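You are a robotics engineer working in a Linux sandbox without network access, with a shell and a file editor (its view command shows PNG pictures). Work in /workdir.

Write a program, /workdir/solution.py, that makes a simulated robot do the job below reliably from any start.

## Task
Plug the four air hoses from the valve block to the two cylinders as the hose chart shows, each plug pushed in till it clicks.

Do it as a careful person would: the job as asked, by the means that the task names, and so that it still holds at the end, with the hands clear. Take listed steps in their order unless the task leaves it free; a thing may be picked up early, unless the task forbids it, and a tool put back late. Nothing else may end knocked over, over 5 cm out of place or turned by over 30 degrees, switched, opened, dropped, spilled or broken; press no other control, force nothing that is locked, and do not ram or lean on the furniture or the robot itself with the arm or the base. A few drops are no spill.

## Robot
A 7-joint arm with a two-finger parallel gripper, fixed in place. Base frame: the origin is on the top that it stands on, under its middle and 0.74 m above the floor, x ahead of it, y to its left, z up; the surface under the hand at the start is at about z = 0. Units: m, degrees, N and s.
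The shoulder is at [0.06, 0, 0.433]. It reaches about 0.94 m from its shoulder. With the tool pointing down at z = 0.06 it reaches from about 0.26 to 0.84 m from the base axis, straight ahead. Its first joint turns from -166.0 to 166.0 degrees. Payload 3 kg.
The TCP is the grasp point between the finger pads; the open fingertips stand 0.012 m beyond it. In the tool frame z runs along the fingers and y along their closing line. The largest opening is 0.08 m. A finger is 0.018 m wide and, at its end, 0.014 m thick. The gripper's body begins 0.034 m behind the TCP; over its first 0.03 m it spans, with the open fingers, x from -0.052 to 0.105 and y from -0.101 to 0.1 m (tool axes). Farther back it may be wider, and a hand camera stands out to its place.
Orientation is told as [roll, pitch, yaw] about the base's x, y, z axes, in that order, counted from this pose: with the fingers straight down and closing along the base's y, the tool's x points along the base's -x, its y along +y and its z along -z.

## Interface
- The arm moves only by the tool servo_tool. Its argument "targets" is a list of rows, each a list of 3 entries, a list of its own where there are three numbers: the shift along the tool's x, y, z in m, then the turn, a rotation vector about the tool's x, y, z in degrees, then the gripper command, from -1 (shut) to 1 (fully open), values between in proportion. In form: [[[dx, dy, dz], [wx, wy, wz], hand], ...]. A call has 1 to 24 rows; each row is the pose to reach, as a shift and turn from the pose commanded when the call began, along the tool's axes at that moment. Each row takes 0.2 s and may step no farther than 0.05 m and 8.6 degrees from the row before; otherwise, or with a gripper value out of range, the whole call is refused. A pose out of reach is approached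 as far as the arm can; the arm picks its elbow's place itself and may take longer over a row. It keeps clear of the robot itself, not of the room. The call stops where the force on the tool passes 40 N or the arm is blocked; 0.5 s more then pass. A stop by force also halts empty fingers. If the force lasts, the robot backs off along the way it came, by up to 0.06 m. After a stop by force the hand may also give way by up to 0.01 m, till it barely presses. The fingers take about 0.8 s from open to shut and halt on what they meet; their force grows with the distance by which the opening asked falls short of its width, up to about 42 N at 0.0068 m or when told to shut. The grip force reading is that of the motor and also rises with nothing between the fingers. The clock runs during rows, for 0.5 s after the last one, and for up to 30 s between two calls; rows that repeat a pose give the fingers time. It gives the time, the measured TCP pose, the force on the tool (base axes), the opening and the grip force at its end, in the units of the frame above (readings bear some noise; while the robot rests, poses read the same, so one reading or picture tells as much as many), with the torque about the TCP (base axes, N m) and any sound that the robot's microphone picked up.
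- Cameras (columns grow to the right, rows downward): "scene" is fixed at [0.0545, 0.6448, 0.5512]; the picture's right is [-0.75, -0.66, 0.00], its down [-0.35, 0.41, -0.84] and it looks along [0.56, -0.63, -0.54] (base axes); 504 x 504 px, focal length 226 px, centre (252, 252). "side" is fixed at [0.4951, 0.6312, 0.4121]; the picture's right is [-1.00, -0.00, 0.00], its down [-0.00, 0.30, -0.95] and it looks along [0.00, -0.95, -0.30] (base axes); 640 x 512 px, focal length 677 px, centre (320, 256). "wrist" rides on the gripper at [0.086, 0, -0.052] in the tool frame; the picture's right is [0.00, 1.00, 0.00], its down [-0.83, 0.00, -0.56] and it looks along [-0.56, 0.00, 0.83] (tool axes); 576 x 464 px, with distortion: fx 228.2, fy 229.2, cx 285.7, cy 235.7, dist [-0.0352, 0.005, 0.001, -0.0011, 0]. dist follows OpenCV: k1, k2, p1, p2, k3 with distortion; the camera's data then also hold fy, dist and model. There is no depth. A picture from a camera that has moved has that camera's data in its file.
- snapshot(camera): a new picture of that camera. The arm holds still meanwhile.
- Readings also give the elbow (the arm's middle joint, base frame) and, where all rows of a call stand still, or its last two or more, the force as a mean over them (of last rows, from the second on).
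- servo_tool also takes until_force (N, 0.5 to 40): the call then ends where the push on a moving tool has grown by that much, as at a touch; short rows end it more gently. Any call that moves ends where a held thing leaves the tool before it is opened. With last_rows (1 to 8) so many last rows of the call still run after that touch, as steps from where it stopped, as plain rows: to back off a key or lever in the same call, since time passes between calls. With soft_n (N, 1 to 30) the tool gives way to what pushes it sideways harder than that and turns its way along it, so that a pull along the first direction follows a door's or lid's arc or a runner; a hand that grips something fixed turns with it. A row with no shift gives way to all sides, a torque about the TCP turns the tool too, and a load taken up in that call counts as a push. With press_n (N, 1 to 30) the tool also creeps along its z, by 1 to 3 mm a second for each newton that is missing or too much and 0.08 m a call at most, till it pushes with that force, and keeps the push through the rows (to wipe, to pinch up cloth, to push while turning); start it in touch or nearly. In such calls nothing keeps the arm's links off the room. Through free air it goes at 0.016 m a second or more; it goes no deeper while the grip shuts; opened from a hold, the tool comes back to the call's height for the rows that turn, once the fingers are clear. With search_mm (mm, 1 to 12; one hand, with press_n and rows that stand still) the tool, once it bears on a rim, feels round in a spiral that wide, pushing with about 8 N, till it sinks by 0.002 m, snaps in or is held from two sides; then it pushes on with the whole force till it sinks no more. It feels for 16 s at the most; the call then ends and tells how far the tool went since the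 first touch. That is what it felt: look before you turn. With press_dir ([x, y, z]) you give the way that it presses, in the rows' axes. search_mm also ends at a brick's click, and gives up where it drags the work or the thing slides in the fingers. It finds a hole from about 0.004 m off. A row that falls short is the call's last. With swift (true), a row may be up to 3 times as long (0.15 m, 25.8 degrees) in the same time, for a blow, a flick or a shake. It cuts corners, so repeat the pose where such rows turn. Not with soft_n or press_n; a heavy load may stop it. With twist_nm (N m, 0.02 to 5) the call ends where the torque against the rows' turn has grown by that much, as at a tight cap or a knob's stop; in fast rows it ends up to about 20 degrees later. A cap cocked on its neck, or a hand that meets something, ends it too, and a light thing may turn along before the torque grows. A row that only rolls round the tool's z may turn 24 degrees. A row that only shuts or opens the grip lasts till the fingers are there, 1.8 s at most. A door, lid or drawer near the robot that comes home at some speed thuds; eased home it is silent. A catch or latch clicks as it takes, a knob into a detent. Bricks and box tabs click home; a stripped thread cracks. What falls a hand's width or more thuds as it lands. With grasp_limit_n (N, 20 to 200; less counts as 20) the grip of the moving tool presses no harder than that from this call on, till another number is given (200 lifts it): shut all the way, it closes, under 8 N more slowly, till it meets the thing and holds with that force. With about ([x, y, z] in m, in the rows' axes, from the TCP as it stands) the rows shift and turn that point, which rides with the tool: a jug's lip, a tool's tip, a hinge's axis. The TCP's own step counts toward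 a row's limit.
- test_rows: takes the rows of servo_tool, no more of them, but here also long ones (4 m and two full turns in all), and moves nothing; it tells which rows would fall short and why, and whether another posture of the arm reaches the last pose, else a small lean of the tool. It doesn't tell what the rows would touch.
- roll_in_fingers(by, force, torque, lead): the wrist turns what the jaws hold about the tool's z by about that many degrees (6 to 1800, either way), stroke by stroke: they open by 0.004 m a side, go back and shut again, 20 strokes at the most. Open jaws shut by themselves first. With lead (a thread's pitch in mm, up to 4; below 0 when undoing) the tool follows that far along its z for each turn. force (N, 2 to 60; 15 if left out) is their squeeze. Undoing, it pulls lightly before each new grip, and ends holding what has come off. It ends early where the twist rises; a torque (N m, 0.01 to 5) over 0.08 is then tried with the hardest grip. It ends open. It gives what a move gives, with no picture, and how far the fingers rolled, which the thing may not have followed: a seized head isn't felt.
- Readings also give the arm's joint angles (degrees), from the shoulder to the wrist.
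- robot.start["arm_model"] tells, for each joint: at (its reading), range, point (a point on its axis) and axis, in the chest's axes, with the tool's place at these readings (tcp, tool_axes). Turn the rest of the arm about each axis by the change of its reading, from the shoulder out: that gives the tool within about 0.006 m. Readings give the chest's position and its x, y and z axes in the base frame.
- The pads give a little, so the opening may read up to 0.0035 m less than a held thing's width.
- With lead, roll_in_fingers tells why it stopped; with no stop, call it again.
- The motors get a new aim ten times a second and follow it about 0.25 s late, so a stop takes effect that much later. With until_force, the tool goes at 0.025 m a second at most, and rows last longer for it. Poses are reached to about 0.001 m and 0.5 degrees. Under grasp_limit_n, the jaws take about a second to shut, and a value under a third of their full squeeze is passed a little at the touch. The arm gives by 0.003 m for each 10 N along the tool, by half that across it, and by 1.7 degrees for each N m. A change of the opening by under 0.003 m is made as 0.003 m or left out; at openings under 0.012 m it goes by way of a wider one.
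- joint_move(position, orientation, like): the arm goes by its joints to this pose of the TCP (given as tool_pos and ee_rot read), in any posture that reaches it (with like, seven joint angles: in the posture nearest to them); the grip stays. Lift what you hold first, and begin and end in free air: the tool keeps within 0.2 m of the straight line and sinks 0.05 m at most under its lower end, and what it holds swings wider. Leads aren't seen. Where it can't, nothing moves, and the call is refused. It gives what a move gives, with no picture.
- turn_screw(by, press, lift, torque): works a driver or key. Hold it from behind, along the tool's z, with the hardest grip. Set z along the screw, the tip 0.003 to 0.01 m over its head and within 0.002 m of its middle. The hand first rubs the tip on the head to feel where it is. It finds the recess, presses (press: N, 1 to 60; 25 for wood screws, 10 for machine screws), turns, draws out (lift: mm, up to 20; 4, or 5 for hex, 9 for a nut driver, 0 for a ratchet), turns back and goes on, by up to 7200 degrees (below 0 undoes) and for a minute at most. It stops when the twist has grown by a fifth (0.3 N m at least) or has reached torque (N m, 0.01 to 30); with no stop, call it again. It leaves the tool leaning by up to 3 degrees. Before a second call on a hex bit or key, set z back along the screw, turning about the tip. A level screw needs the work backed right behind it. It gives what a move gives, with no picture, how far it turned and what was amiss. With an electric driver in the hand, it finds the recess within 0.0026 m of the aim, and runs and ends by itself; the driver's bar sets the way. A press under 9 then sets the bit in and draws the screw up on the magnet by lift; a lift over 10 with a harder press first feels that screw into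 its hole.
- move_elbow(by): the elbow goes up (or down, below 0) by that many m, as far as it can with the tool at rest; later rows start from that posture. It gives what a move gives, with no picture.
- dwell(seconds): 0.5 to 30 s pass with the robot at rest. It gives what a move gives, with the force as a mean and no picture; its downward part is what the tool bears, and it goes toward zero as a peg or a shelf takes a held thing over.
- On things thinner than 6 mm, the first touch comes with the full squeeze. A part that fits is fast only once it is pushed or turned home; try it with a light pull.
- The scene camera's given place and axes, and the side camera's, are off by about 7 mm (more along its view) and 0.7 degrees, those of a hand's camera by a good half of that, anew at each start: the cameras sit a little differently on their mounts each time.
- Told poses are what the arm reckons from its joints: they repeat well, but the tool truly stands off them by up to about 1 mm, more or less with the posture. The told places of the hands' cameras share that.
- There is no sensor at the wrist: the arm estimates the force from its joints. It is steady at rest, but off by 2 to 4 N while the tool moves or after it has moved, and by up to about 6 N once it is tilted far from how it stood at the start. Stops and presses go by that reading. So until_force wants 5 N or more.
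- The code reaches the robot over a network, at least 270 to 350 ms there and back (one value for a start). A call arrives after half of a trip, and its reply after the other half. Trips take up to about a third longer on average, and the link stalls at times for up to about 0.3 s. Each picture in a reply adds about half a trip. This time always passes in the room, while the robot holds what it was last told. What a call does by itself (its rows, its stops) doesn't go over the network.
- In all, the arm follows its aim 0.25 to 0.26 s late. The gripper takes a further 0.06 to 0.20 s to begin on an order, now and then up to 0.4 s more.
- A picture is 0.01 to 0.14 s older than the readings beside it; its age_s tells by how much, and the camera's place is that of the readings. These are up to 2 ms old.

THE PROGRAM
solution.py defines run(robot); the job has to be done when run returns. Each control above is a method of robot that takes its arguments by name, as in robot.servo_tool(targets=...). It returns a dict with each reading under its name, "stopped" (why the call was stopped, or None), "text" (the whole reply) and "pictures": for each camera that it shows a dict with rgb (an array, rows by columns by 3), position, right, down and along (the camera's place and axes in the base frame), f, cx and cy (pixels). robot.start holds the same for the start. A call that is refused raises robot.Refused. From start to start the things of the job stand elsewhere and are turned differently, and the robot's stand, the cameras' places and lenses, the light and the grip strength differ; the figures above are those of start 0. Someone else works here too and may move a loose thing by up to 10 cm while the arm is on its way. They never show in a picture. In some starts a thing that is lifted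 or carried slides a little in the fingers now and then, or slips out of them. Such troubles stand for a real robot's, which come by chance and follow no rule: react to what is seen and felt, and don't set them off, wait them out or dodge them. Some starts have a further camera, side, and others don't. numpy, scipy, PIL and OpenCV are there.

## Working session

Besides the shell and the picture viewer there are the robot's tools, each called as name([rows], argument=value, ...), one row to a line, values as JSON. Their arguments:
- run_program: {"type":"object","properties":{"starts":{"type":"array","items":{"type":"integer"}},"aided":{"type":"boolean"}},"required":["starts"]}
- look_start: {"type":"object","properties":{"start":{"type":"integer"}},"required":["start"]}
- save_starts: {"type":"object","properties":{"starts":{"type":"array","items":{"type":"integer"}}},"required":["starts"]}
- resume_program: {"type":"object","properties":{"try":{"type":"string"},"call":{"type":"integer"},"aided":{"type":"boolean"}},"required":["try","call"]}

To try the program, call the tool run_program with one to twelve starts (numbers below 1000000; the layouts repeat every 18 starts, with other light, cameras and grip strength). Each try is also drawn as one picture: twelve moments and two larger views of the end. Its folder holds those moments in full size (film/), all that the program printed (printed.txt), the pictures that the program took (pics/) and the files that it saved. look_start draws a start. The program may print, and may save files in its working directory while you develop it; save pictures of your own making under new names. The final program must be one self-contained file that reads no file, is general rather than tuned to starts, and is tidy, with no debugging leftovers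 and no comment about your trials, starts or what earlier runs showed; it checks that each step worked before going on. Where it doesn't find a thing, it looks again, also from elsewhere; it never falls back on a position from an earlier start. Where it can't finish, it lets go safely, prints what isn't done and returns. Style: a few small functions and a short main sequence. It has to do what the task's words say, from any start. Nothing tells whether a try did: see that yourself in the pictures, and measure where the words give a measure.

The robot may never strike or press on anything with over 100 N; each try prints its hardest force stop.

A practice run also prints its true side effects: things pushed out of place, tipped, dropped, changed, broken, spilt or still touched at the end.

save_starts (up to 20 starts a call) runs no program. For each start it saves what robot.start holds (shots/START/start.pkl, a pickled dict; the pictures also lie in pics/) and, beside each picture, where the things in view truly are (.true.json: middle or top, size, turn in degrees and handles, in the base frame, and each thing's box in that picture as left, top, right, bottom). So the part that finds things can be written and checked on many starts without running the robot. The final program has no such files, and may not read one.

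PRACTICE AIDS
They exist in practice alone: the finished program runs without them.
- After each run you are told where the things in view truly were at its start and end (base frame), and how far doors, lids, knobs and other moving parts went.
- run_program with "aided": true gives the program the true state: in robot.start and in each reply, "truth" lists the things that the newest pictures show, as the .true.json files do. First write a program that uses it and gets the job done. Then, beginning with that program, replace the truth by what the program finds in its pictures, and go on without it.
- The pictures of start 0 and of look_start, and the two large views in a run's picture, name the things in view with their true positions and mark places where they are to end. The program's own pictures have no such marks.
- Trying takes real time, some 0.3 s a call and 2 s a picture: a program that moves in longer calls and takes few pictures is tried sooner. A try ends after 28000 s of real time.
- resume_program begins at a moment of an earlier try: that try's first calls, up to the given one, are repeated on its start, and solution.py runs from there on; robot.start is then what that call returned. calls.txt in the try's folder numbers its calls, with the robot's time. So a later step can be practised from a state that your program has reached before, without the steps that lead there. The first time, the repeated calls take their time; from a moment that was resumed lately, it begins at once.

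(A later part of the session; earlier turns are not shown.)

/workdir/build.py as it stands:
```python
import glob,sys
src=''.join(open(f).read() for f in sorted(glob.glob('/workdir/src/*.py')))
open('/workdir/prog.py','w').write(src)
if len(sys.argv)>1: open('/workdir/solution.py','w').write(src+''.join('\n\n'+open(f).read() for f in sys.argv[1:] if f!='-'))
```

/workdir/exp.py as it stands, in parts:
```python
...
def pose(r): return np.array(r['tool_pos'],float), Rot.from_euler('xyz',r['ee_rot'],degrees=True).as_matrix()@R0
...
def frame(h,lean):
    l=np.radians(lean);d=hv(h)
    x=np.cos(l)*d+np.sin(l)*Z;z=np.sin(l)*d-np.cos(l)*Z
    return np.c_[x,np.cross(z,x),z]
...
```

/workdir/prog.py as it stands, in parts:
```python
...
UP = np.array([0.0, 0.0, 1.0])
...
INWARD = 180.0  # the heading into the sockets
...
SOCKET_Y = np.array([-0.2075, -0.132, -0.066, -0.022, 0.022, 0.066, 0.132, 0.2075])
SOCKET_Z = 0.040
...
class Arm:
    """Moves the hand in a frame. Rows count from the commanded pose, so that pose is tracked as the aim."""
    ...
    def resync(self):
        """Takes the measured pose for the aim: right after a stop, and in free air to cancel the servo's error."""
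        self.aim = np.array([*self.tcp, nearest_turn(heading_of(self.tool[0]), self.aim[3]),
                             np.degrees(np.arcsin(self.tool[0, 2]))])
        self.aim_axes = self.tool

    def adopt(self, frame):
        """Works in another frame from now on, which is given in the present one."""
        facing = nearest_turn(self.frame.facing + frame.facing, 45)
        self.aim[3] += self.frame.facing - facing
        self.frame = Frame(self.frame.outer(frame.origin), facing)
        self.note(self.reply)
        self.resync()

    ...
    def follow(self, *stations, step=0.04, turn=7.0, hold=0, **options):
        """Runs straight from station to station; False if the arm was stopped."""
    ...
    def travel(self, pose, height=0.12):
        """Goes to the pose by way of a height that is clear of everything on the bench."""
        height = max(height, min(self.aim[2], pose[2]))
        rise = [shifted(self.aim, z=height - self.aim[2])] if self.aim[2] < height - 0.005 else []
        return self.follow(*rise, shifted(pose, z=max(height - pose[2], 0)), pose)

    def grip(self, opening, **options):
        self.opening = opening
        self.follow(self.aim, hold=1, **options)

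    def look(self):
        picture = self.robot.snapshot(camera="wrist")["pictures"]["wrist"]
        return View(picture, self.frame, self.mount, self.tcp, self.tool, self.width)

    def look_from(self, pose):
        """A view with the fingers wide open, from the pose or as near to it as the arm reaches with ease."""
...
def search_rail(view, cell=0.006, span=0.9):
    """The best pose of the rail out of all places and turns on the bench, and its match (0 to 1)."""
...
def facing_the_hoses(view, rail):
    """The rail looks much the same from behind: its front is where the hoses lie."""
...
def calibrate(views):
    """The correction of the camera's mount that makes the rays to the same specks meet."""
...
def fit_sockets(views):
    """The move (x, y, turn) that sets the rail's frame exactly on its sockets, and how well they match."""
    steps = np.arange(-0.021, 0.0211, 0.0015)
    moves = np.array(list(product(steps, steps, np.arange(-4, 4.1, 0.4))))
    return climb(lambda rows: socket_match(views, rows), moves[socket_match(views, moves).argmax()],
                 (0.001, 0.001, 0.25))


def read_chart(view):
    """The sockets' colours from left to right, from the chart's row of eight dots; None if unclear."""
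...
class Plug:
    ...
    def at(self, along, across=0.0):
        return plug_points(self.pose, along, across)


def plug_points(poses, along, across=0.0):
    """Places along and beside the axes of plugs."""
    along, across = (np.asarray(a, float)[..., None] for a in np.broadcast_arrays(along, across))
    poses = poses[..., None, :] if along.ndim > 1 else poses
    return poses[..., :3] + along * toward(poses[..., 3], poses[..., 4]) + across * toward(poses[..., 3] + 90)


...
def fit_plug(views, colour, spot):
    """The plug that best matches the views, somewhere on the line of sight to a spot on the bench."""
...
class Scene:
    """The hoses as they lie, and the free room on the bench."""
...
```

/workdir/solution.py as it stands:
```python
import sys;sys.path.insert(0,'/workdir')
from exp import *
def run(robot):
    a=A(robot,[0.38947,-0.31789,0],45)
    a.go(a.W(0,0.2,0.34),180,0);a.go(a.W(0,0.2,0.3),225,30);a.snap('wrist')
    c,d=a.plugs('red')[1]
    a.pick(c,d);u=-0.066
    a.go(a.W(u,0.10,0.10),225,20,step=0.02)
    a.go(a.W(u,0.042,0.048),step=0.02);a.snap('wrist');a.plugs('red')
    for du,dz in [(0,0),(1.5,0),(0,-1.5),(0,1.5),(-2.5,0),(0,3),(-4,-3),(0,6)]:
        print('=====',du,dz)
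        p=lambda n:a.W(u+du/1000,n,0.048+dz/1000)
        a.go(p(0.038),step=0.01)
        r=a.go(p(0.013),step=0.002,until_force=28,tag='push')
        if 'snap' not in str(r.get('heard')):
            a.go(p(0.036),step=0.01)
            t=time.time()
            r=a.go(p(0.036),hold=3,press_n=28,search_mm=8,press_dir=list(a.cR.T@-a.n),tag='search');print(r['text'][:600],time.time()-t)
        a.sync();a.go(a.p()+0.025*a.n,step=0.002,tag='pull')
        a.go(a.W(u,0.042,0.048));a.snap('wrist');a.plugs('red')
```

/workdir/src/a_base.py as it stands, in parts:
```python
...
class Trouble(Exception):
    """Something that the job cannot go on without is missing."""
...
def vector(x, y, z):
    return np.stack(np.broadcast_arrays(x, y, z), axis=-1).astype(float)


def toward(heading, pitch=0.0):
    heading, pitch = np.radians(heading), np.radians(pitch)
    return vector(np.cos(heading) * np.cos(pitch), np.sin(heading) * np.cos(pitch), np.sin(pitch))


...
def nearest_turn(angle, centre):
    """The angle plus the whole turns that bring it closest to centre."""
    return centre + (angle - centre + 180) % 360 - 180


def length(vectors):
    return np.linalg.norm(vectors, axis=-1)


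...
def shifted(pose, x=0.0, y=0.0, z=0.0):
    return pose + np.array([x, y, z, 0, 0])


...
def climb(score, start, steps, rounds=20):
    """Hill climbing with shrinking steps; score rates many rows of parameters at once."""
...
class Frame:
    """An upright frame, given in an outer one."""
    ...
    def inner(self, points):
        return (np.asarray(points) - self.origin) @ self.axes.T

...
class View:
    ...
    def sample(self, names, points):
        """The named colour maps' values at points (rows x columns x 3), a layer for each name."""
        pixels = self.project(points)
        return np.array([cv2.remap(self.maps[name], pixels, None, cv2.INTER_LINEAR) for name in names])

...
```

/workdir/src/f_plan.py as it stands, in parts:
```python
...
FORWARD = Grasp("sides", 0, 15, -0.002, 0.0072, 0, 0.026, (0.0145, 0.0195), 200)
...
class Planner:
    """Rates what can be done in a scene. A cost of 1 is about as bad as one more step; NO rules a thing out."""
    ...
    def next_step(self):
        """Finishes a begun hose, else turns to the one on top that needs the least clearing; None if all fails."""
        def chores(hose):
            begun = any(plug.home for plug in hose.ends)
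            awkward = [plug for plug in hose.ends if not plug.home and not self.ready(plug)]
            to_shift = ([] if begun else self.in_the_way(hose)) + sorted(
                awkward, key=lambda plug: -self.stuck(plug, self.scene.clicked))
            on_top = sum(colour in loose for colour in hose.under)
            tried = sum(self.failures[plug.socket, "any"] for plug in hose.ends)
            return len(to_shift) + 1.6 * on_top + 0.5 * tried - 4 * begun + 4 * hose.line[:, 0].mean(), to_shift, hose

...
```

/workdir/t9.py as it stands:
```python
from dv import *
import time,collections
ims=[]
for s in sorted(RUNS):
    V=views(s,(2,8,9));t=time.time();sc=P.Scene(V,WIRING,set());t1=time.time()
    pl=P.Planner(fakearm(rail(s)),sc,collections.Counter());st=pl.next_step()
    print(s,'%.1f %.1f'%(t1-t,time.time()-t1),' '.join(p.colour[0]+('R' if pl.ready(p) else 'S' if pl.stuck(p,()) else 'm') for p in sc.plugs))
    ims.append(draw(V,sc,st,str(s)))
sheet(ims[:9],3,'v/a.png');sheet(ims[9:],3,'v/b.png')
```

View /workdir/v/a.png

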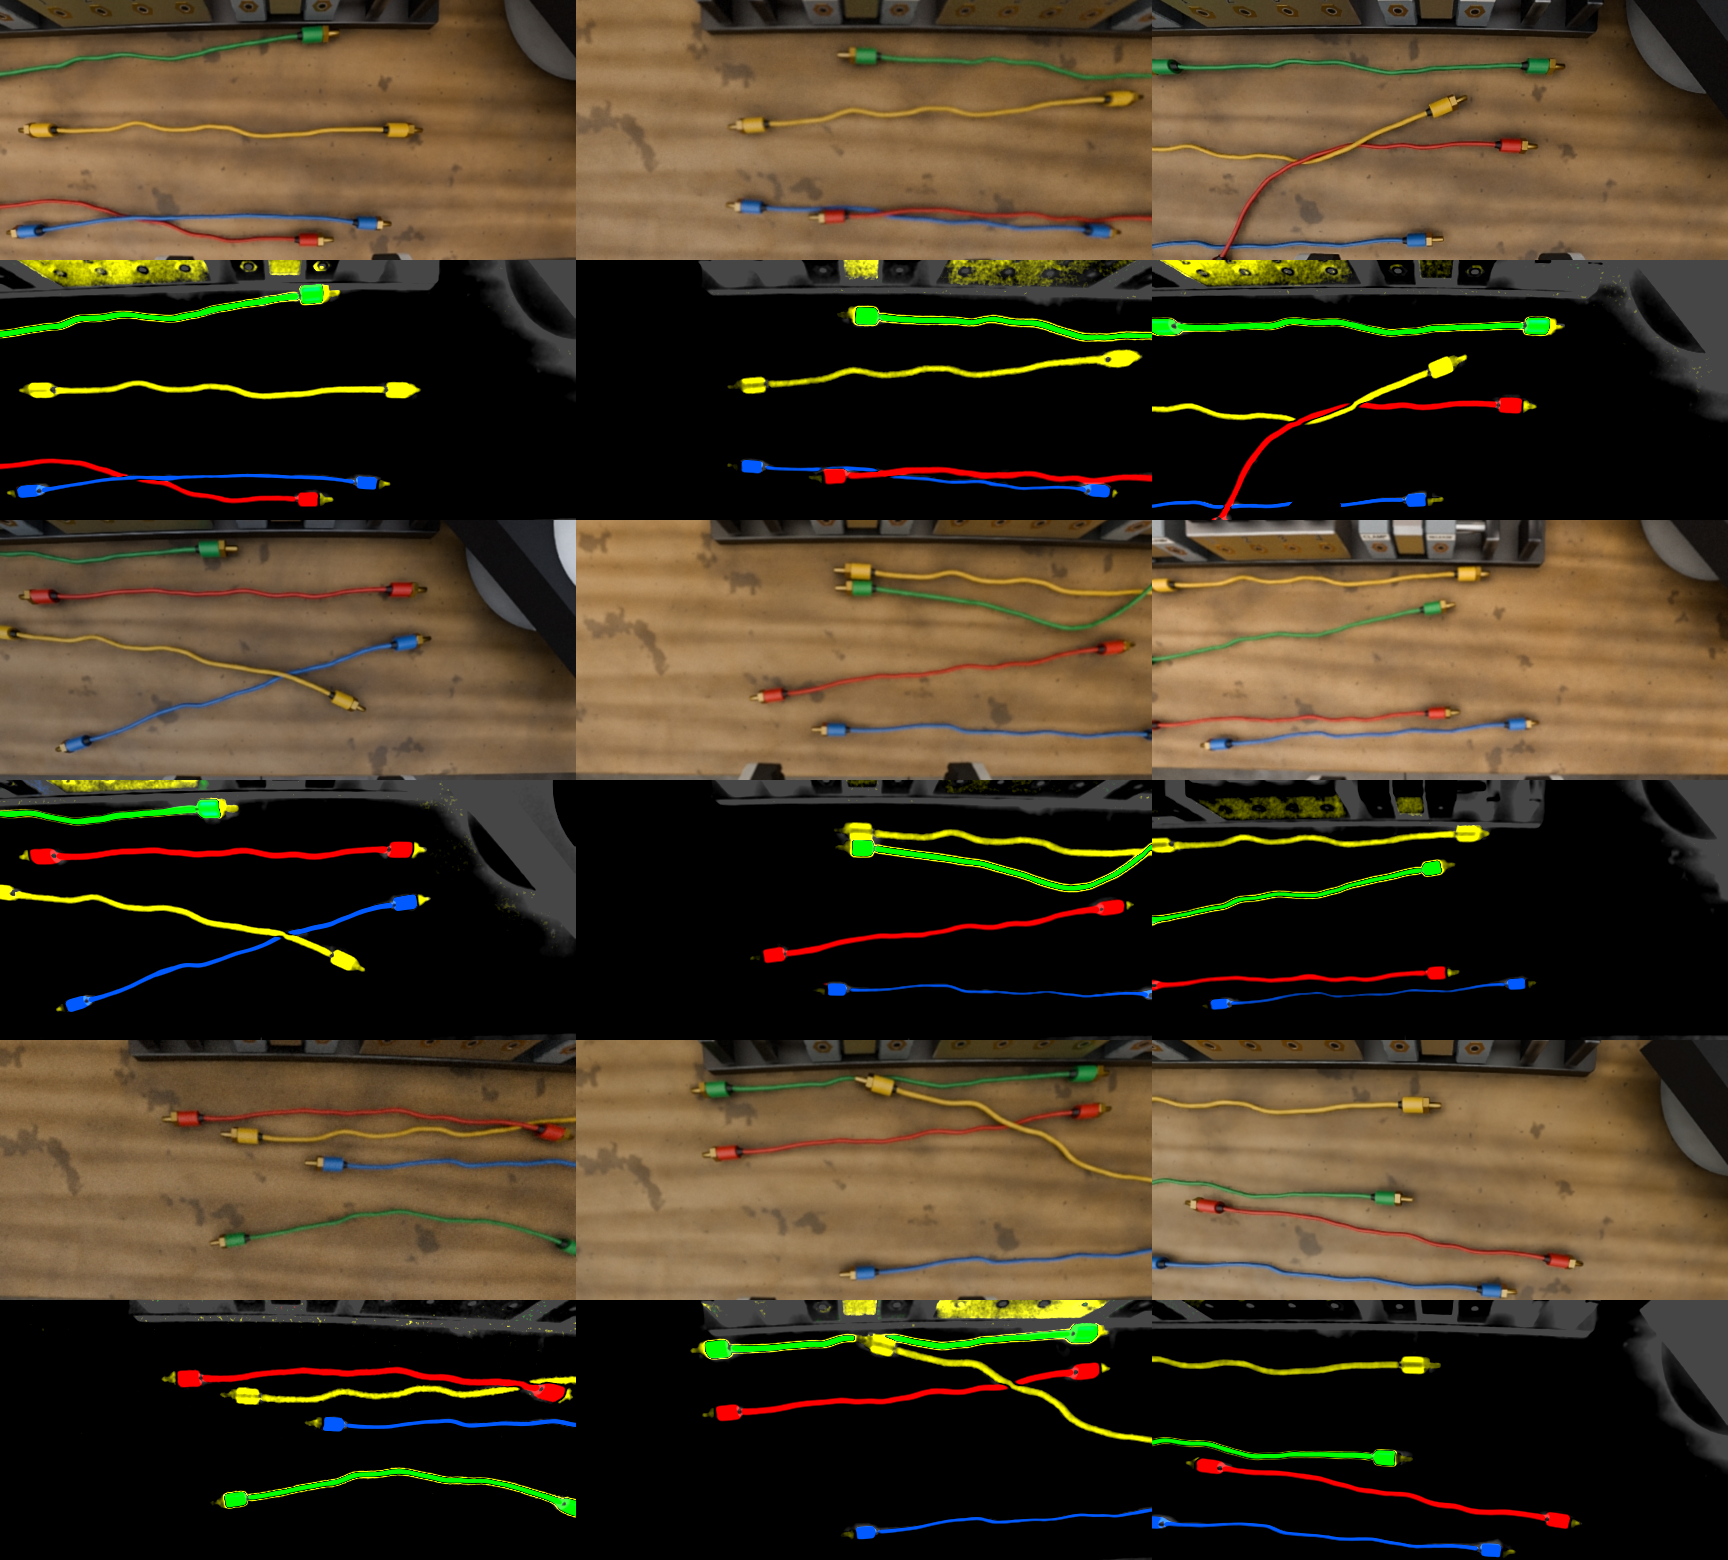

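```bash
cd /workdir && sed -i 's/key=lambda plug: -self.stuck(plug, self.scene.clicked))/key=lambda plug: not self.stuck(plug, self.scene.clicked))/' src/f_plan.py
cat > src/g_act.py <<'E'


# ---------------------------------------------------------------- handling a plug

CARRY_Z = 0.078


def look_closely(arm, step):
    """Where the thing to be held truly lies, seen from two sides; None if it is no longer there."""
    colour, hand = step.plug.colour, step.grasp.hand(step.held)
    over = shifted(hand, *(0.1 * UP - (0.09 - 0.0012 * hand[4]) * toward(hand[3])))
    views = [arm.look_from(shifted(over, *(side * toward(step.held[3] + 90)))) for side in (0.035, -0.035)]
    if step.grasp.kind == "hose":
        return fit_hose(views, colour, step.held)
    plug = fit_plug(views, colour, step.held[:3])
    plug.pose[3] = nearest_turn(plug.pose[3], step.held[3])
    same = length(plug.at(0) - step.held[:3]) < 0.015 and abs(plug.pose[3] - step.held[3]) < 20
    return plug.pose if plug.match > 0.45 and same else None


def fit_hose(views, colour, pose):
    """The piece of hose near the pose; None if there is none."""
    def score(moves):
        poses = np.column_stack([plug_points(pose, 0, moves[:, 0]) + moves[:, 1:2] * UP, pose[3:] + moves[:, 2:]])
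        points = plug_points(poses, *(a.ravel() for a in np.meshgrid([-0.008, 0, 0.008], [-0.005, -0.002, 0.002, 0.005])))
        return np.mean([view.sample([colour], points)[0] @ np.repeat([-1, 1, 1, -1], 3) / 6 for view in views], axis=0)

    moves = np.array(list(product(np.arange(-0.02, 0.02, 0.001), np.arange(0, 0.03, 0.002), (-15, 0, 15), [0])))
    move, match = climb(score, moves[np.argmax(score(moves) - 5 * abs(moves[:, 0]))], (0.001, 0.001, 5, 0))
    z = pose[2] + (move[1] if move[1] > 0.002 else 0)
    return np.array([*plug_points(pose, 0, move[0])[:2], z, pose[3] + move[2], 0]) if match > 0.4 else None


def holding(arm, grasp):
    return grasp.widths[0] < arm.width < grasp.widths[1]


def lower(arm, pose):
    """Comes down on the pose from above; False if something is in the way."""
    arm.follow(shifted(pose, z=0.02), hold=1)
    arm.resync()
    return arm.follow(pose, step=0.005, until_force=10) or arm.tcp[2] < pose[2] + 0.003


def let_go(arm, opening):
    arm.grip(opening)
    arm.follow(shifted(arm.aim, z=0.06), step=0.02)


def take(arm, grasp, held):
    """Closes the fingers on the thing at the pose held; False, with the hand clear again, if they miss."""
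    hand = grasp.hand(held)
    arm.opening = grasp.opening
    arm.travel(shifted(hand, z=0.08), height=0)
    if lower(arm, hand):
        arm.grip(0, grasp_limit_n=grasp.squeeze)
        if holding(arm, grasp):
            return True
    let_go(arm, grasp.opening)
    return False


def carry(arm, grasp, *stations):
    """Lifts what is held and takes it through the stations; False if it is lost or caught."""
    height = max(stations[0][2], arm.aim[2] + 0.01)
    return (arm.follow(shifted(arm.aim, z=height - arm.aim[2]), step=0.02)
            and arm.follow(*stations, step=0.025) and holding(arm, grasp))


def lay_down(arm, grasp, goal):
    hand = grasp.hand(goal)
    height = 0.045 if grasp.kind == "hose" else CARRY_Z
    arrived = carry(arm, grasp, shifted(hand, z=height - hand[2]))
    if arrived:
        lower(arm, shifted(hand, z=0.001))
    let_go(arm, grasp.opening)
    return arrived


def way_round(start, socket, hose_start, clicked):
    """Stations to the front of a socket, outside the loops in between so that the hose doesn't hook them."""
    front = np.array([0.08, SOCKET_Y[socket], CARRY_Z, INWARD, FORWARD.lean])
    low, high = sorted((start[1], front[1]))
    between = [SOCKET_Y[other] for other in clicked if low - 0.02 < SOCKET_Y[other] < high + 0.02]
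    stations = []
    for share in (0.25, 0.5, 0.75, 1.0):
        station = start + share * (front - start)
        station[0], station[2] = 0.27 if between else max(station[0], 0.13), CARRY_Z
        if hose_start is not None:
            station[0] = min(station[0], max(np.sqrt(max(0.34 ** 2 - (station[1] - hose_start) ** 2, 0)), start[0]))
        stations.append(station)
    return stations + [front]


def push_home(arm, front):
    """Feels for the socket from the pose front and pushes till the plug clicks."""
    for rise in (0, 0.007, -0.007):
        arm.follow(shifted(front, x=0.008, z=rise), hold=1)
        arm.resync()
        arm.follow(shifted(front, z=rise), step=0.005)
        arm.follow(arm.aim, hold=2, press_n=30, search_mm=8, press_dir=(arm.aim_axes @ toward(INWARD)).tolist())
        if "snap" in str(arm.reply.get("heard")):
            return True
    arm.follow(shifted(front, x=0.03))
    return False


def plug_in(arm, held, socket, hose_start, clicked):
    """Takes the plug in the fingers to its socket and clicks it home; False, with the hand empty, if that fails."""
    front = np.array([0.0365, SOCKET_Y[socket], SOCKET_Z + arm.tcp[2] - held[2], INWARD, FORWARD.lean])
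    if carry(arm, FORWARD, *way_round(arm.aim, socket, hose_start, clicked)):
        arm.follow(shifted(front, x=0.02))
        arm.look()
        if push_home(arm, front):
            let_go(arm, FORWARD.opening)
            return True
    if holding(arm, FORWARD):
        lay_down(arm, FORWARD, held)
    else:
        let_go(arm, FORWARD.opening)
    return False


# ---------------------------------------------------------------- the job

LOOKOUTS = [(0.45, 0, 0.46, 180, 25), (0.4, -0.25, 0.46, 150, 25), (0.4, 0.25, 0.46, 210, 25), (0.4, 0, 0.55, 300, 30)]
SURVEY = [(0.19, -0.14, 0.25, INWARD, 18), (0.24, 0.03, 0.25, INWARD, 18), (0.19, 0.2, 0.25, INWARD, 18)]


def find_rail(arm):
    """Sets the arm's frame on the rail's sockets and calibrates the camera's mount."""
    for lookout in LOOKOUTS:
        arm.adopt(Frame(arm.frame.inner(np.zeros(3)), -arm.frame.facing))
        view = arm.look_from(lookout)
        rail, match = search_rail(view)
        if match < 0.7:
            continue
        arm.adopt(facing_the_hoses(view, rail))
        arm.adopt(search_rail(arm.look_from((0.2, 0, 0.33, INWARD, 30)))[0])
        close = [arm.look_from((0.14, y, 0.12, INWARD, 62)) for y in (-0.15, 0, 0.15)]
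        turned = [arm.look_from((0.17, y, 0.2, INWARD + turn, 30)) for y, turn in ((0.1, -60), (0, 0), (-0.1, 60))]
        arm.mount = calibrate(close + turned)
        move, match = fit_sockets(close)
        if match > 0.15:
            arm.adopt(Frame(vector(*move[:2], 0), move[2]))
            return
    raise Trouble("the sockets weren't found")


def find_wiring(arm):
    for x, y, z in ((0.2, 0, 0.3), (0.1, 0, 0.22), (0.12, 0.15, 0.25), (0.12, -0.12, 0.25), (0.3, 0, 0.35)):
        wiring = read_chart(arm.look_from((x, y, z, INWARD, 72)))
        if wiring:
            return wiring
    raise Trouble("the hose chart couldn't be read")


def survey(arm):
    return [arm.look_from(pose) for pose in SURVEY[::1 if arm.tcp[1] < 0 else -1]]


def carry_out(arm, step, scene):
    """Does one step; False if it didn't work."""
    held = look_closely(arm, step)
    if held is None or not take(arm, step.grasp, held):
        return False
    if step.goal is not None:
        return lay_down(arm, step.grasp, step.goal)
    other = scene.hoses[step.plug.colour].other(step.plug)
    return plug_in(arm, held, step.plug.socket, other.pose[1] if other.home else None,
                   scene.clicked - {other.socket})


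def plug_hoses(arm, wiring, clicked):
    failures = Counter()
    for _ in range(40):
        scene = Scene(survey(arm), wiring, clicked)
        if len(clicked) == len(wiring):
            return
        step = Planner(arm, scene, failures).next_step()
        if step is None:
            raise Trouble("no plug can be taken")
        if not carry_out(arm, step, scene):
            failures.update([(step.plug.socket, step.grasp.kind), (step.plug.socket, "any")])
        elif step.goal is None:
            clicked.add(step.plug.socket)
    raise Trouble("too many steps")


def run(robot):
    arm, clicked = Arm(robot), set()
    try:
        find_rail(arm)
        plug_hoses(arm, find_wiring(arm), clicked)
    except Trouble as trouble:
        print("Not done:", trouble)
E
python3 build.py; python3 t9.py
```

```text
1 1.6 0.1 rR rm yR yR bR bR gm gS
2 1.6 0.2 rm rR yS ym bS bm gm gm
3 1.6 0.2 rm rR yR ym bR bR gm gm
4 1.6 0.2 rm rR yR ym bR bS gR gm
5 1.7 0.2 rm rm yR yR bR bR gS gm
6 1.6 0.1 rR rR ym yS bR bR gR gm
7 1.6 0.2 rm rm ym ym bR bR gS gR
8 1.8 0.2 rS rR ym ym bR bR gm gm
9 1.7 0.2 rR rm ym ym bR bR gm gR
10 1.8 0.1 rR rR ym ym bR bR gR gm
11 1.8 0.1 rS rm yS ym bR bR gS gm
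12 1.7 0.1 rS rm ym ym bR bR gR gm
13 1.6 0.1 rR rR ym ym bR bR gS gm
14 1.8 0.2 rm rR ym yR bR bR gm gm
15 1.6 0.2 rS rR yR ym bR bR gm gR
16 1.7 0.3 rS rm yS yR bR bR gS gm
17 1.6 0.3 rm rR yS ym bR bR gS gR
19 1.7 0.1 rR rm yR yR bR bR gm gS
```

```bash
cd /workdir && ls && wc -l src/*.py && cat src/a_base.py src/b_arm.py
```

```text
__pycache__
ba.py
build.py
cal.pkl
cal2.pkl
col.py
dev.py
dv.py
exp.py
m1.py
m2.py
m3.py
pics
prog.py
runs
shots
solution.py
src
start0
sv.py
t1.py
t2.py
t3.py
t4.py
t5.py
t6.py
t7.py
t8.py
t9.py
tail.py
v
x0.npy
  203 src/a_base.py
   90 src/b_arm.py
  105 src/c_rail.py
  128 src/d_plugs.py
   75 src/e_scene.py
  218 src/f_plan.py
  196 src/g_act.py
 1015 total
"""Plugs the four air hoses into the valve block and the cylinders as the hose chart shows.

Everything is found with the wrist camera. Lengths are in metres and angles in degrees.
Once the rail with the sockets is found, all places are in its frame: x out of the sockets,
y along them from left to right, z up from the bench. A hand pose is the array
(x, y, z, heading, lean): the TCP, the way that the camera's side faces, and the lean backwards.
"""
from collections import Counter
from dataclasses import dataclass, replace
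from itertools import combinations, product

import cv2
import numpy as np
from scipy.optimize import least_squares
from scipy.sparse import coo_matrix
from scipy.sparse.csgraph import dijkstra
from scipy.spatial.transform import Rotation

UP = np.array([0.0, 0.0, 1.0])
COLOURS = ("red", "yellow", "blue", "green")
INWARD = 180.0  # the heading into the sockets

# The parts' measures.
SOCKET_Y = np.array([-0.2075, -0.132, -0.066, -0.022, 0.022, 0.066, 0.132, 0.2075])
SOCKET_Z = 0.040
BLOCK_TOP, SOLENOID_TOP = 0.066, 0.090
SLEEVE_RADIUS = 0.008
SEATED_X = 0.0172  # of the middle of a plug's sleeve, once it is home
HOSE_SPAN = 0.435  # between the middles of a straight hose's sleeves


class Trouble(Exception):
    """Something that the job cannot go on without is missing."""


# ---------------------------------------------------------------- geometry

def vector(x, y, z):
    return np.stack(np.broadcast_arrays(x, y, z), axis=-1).astype(float)


def toward(heading, pitch=0.0):
    heading, pitch = np.radians(heading), np.radians(pitch)
    return vector(np.cos(heading) * np.cos(pitch), np.sin(heading) * np.cos(pitch), np.sin(pitch))


def heading_of(direction):
    return np.degrees(np.arctan2(direction[..., 1], direction[..., 0]))


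def nearest_turn(angle, centre):
    """The angle plus the whole turns that bring it closest to centre."""
    return centre + (angle - centre + 180) % 360 - 180


def length(vectors):
    return np.linalg.norm(vectors, axis=-1)


def unit(vectors):
    return vectors / (length(vectors)[..., None] + 1e-12)


def square_to(axis, vectors):
    """The part of the vectors that is at right angles to the axis."""
    return vectors - axis * np.sum(vectors * axis, axis=-1, keepdims=True)


def hand_axes(poses):
    """The tool's x, y and z axes as rows."""
    x, z = toward(poses[..., 3], poses[..., 4]), toward(poses[..., 3], poses[..., 4] - 90)
    return np.stack([x, np.cross(z, x), z], axis=-2)


def shifted(pose, x=0.0, y=0.0, z=0.0):
    return pose + np.array([x, y, z, 0, 0])


def ramp(values, low, high):
    return np.clip((values - low) / (high - low), 0, 1)


def climb(score, start, steps, rounds=20):
    """Hill climbing with shrinking steps; score rates many rows of parameters at once."""
    moves = np.array(list(product(*[(0, -step, step) if step else (0,) for step in steps])))
    best, scale = np.array(start, float), 1.0
    for _ in range(rounds):
        scores = score(best + scale * moves)
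        best = best + scale * moves[scores.argmax()]
        if scores.argmax() == 0:
            scale /= 2
        if scale < 0.06:
            break
    return best, scores.max()


@dataclass
class Frame:
    """An upright frame, given in an outer one."""
    origin: np.ndarray
    facing: float

    @property
    def axes(self):
        return np.array([toward(self.facing), toward(self.facing + 90), UP])

    def outer(self, points):
        return self.origin + np.asarray(points) @ self.axes

    def inner(self, points):
        return (np.asarray(points) - self.origin) @ self.axes.T

    def moved(self, x, y, turn):
        return Frame(self.outer([x, y, 0]), self.facing + turn)


# ---------------------------------------------------------------- pictures

class View:
    """A picture from the wrist camera, placed in a frame."""

    def __init__(self, picture, frame, mount, tcp, tool, opening):
        self.rgb = np.asarray(picture["rgb"])
        self.told_place = frame.inner(picture["position"])
        self.told_axes = unit(np.array([picture[k] for k in ("right", "down", "along")])) @ frame.axes.T
        self.lens = np.array([[picture["f"], 0, picture["cx"]],
                              [0, picture.get("fy", picture["f"]), picture["cy"]], [0, 0, 1]])
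        self.dist = np.array(picture.get("dist", [0] * 5), float)
        self.remount(mount)
        self.free = self.free_of_hand(tcp, tool, opening / 2)
        self.maps = colour_maps(self.rgb, self.free)

    def remount(self, mount):
        """Corrects the told camera pose by a shift and a turn in the camera's own axes."""
        self.place = self.told_place + mount[:3] @ self.told_axes
        self.axes = Rotation.from_rotvec(mount[3:]).as_matrix() @ self.told_axes

    def project(self, points):
        local = np.float32((points - self.place) @ self.axes.T)
        depth = np.maximum(local[..., 2], 1e-3)
        x, y = np.clip(local[..., 0] / depth, -2, 2), np.clip(local[..., 1] / depth, -2, 2)
        k1, k2, p1, p2, k3 = np.float32(self.dist)
        r2 = x * x + y * y
        gain = 1 + r2 * (k1 + r2 * (k2 + r2 * k3))
        bent = np.stack([x * gain + 2 * p1 * x * y + p2 * (r2 + 2 * x * x),
                         y * gain + 2 * p2 * x * y + p1 * (r2 + 2 * y * y)], axis=-1)
        return np.float32(bent * np.diag(self.lens)[:2] + self.lens[:2, 2])

    def rays(self, pixels):
        """The directions to the pixels, in the camera's axes."""
        flat = cv2.undistortPoints(np.float64(pixels).reshape(-1, 1, 2), self.lens, self.dist)[:, 0]
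        return unit(vector(flat[:, 0], flat[:, 1], 1))

    def sample(self, names, points):
        """The named colour maps' values at points (rows x columns x 3), a layer for each name."""
        pixels = self.project(points)
        return np.array([cv2.remap(self.maps[name], pixels, None, cv2.INTER_LINEAR) for name in names])

    def free_of_hand(self, tcp, tool, half):
        free = np.ones(self.rgb.shape[:2], np.uint8)
        tip = [(-0.002, 0.014), (0.015, 0.014), (-0.002, -0.009), (0.02, -0.009)]
        root = [(0.002, -0.007), (0.02, -0.007), (0.002, -0.036), (0.034, -0.036)]
        for side, outline in product((-1, 1), (tip, root)):
            corners = np.array([(x, side * (half + y), z) for x in (-0.012, 0.012) for y, z in outline])
            cv2.fillConvexPoly(free, cv2.convexHull(np.int32(self.project(tcp + corners @ tool))), 0)
        free[int(self.project(tcp + np.array([0.02, 0, -0.031]) @ tool)[1]):] = 0
        return free


def colour_maps(rgb, free):
    """How much each pixel looks like each hose colour, like wood, brass, steel or something black."""
    image = cv2.GaussianBlur(np.float32(rgb), (0, 0), 0.7)
    red, green, blue = cv2.split(image)
    bright = image.max(axis=2)
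    warmth = (red - blue) / (bright + 10)
    hue = (green - blue) / np.maximum(red - blue, 1)
    woody = (warmth > 0.25) & (hue > 0.35) & (hue < 0.68) & (free > 0)
    wood_hue, wood_bright = (np.median(hue[woody]), np.median(bright[woody])) if woody.any() else (0.53, 150)
    scale = bright + 0.08 * wood_bright
    off_wood = (green - blue - wood_hue * (red - blue)) / scale
    maps = {"red": ramp(-off_wood, 0.07, 0.25) * ramp((red - green) / scale, 0.2, 0.35),
            "yellow": ramp(off_wood, 0.02, 0.09) * ramp((red - blue) / scale, 0.25, 0.4)
            * ramp((red - green) / scale, 0.0, 0.08),
            "blue": ramp((blue - red) / scale, 0.08, 0.35),
            "green": ramp((green - np.maximum(red, blue)) / scale, 0.04, 0.3),
            "wood": ramp(warmth, 0.15, 0.28) * ramp(abs(off_wood), 0.09, 0.04),
            "steel": ramp(warmth, 0.17, 0.05) * ramp(bright / wood_bright, 0.45, 0.7),
            "black": ramp(bright / wood_bright, 0.6, 0.35),
            "brass": warmth,
            "bright": bright / wood_bright,
            "seen": np.ones_like(bright)}
    maps["yellow"] *= 1 - cv2.dilate(maps["green"], np.ones((5, 5)))  # green on wood has a yellow fringe
    return {name: np.float32(values * free) for name, values in maps.items()}


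def peaks(image, count, radius, least):
    """The (row, column) of the highest local maxima."""
    top = (image == cv2.dilate(image, np.ones((2 * radius + 1,) * 2))) & (image > least)
    found = []
    for spot in np.argwhere(top)[np.argsort(-image[top])]:
        if len(found) < count and all(abs(spot - other).max() > radius for other in found):
            found.append(spot)
    return found


# ---------------------------------------------------------------- the arm

class Arm:
    """Moves the hand in a frame. Rows count from the commanded pose, so that pose is tracked as the aim."""

    def __init__(self, robot):
        self.robot = robot
        self.frame, self.mount = Frame(np.zeros(3), 0.0), np.zeros(6)
        self.aim = np.array([0, 0, 0, 180.0, 0])
        self.note(robot.start)
        self.opening = self.width
        self.resync()

    def note(self, reply):
        turn = Rotation.from_euler("xyz", reply["ee_rot"], degrees=True).as_matrix()
        self.tcp = self.frame.inner(reply["tool_pos"])
        self.tool = (turn * [-1, 1, -1]).T @ self.frame.axes.T
        self.width, self.reply = reply["width"], reply

    def resync(self):
        """Takes the measured pose for the aim: right after a stop, and in free air to cancel the servo's error."""
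        self.aim = np.array([*self.tcp, nearest_turn(heading_of(self.tool[0]), self.aim[3]),
                             np.degrees(np.arcsin(self.tool[0, 2]))])
        self.aim_axes = self.tool

    def adopt(self, frame):
        """Works in another frame from now on, which is given in the present one."""
        facing = nearest_turn(self.frame.facing + frame.facing, 45)
        self.aim[3] += self.frame.facing - facing
        self.frame = Frame(self.frame.outer(frame.origin), facing)
        self.note(self.reply)
        self.resync()

    def strain(self, poses):
        """How hard the poses are for the arm: 0 is easy, 1 is the limit of its reach or its wrist's turn."""
        z = hand_axes(poses)[..., 2, :]
        flange = poses[..., :3] - 0.207 * z - self.frame.inner([0.06, 0, 0.433])
        offset = unit(flange * [1, 1, 0])
        for _ in range(3):
            wrist = flange - 0.088 * offset
            reach = length(wrist)
            bend = np.arccos(np.clip((reach ** 2 + 0.0476) / (0.7856 * reach), -1, 1))
            forearm = toward(heading_of(wrist), np.degrees(np.arcsin(wrist[..., 2] / reach) - bend) - 12)
            offset = unit(square_to(z, flange - wrist + 0.384 * forearm))
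        roll = nearest_turn(heading_of(offset), -self.frame.facing) - poses[..., 3] + 225
        return np.max([(reach - 0.66) / 0.05, (0.33 - reach) / 0.08, (abs(roll) - 135) / 22, 0 * reach], axis=0)

    def follow(self, *stations, step=0.04, turn=7.0, hold=0, **options):
        """Runs straight from station to station; False if the arm was stopped."""
        poses, hand = [self.aim], float(np.clip(self.opening / 0.04 - 1, -1, 1))
        for station in stations:
            change = station - poses[-1]
            count = int(max(length(change[:3]) / step, length(change[3:]) / turn)) + 1
            poses += list(np.linspace(poses[-1], station, count + 1)[1:])
        poses = np.array(poses[1:] + poses[-1:] * hold)
        for part in np.array_split(poses, (len(poses) + 23) // 24):
            shifts = (part[:, :3] - self.aim[:3]) @ self.aim_axes.T
            turns = Rotation.from_matrix(self.aim_axes @ hand_axes(part).swapaxes(1, 2)).as_rotvec(degrees=True)
            rows = [[shift.tolist(), rotation.tolist(), hand] for shift, rotation in zip(shifts, turns)]
            self.note(self.robot.servo_tool(targets=rows, **options))
            self.aim, self.aim_axes = part[-1].copy(), hand_axes(part[-1])
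            if self.reply["stopped"] or "press_n" in options or length(self.tcp - self.aim[:3]) > 0.02:
                self.resync()
                return False
        return True

    def travel(self, pose, height=0.12):
        """Goes to the pose by way of a height that is clear of everything on the bench."""
        height = max(height, min(self.aim[2], pose[2]))
        rise = [shifted(self.aim, z=height - self.aim[2])] if self.aim[2] < height - 0.005 else []
        return self.follow(*rise, shifted(pose, z=max(height - pose[2], 0)), pose)

    def grip(self, opening, **options):
        self.opening = opening
        self.follow(self.aim, hold=1, **options)

    def look(self):
        picture = self.robot.snapshot(camera="wrist")["pictures"]["wrist"]
        return View(picture, self.frame, self.mount, self.tcp, self.tool, self.width)

    def look_from(self, pose):
        """A view with the fingers wide open, from the pose or as near to it as the arm reaches with ease."""
        pose = np.array(pose, float)
        inward = unit((self.frame.inner(np.zeros(3)) - pose[:3]) * [1, 1, 0]) * 0.01
        choices = np.array([shifted(pose, *(k * inward)) for k in sorted(range(-15, 16), key=abs)])
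        self.opening = 0.08
        self.travel(choices[np.maximum(self.strain(choices), 0.6).argmin()])
        return self.look()
```

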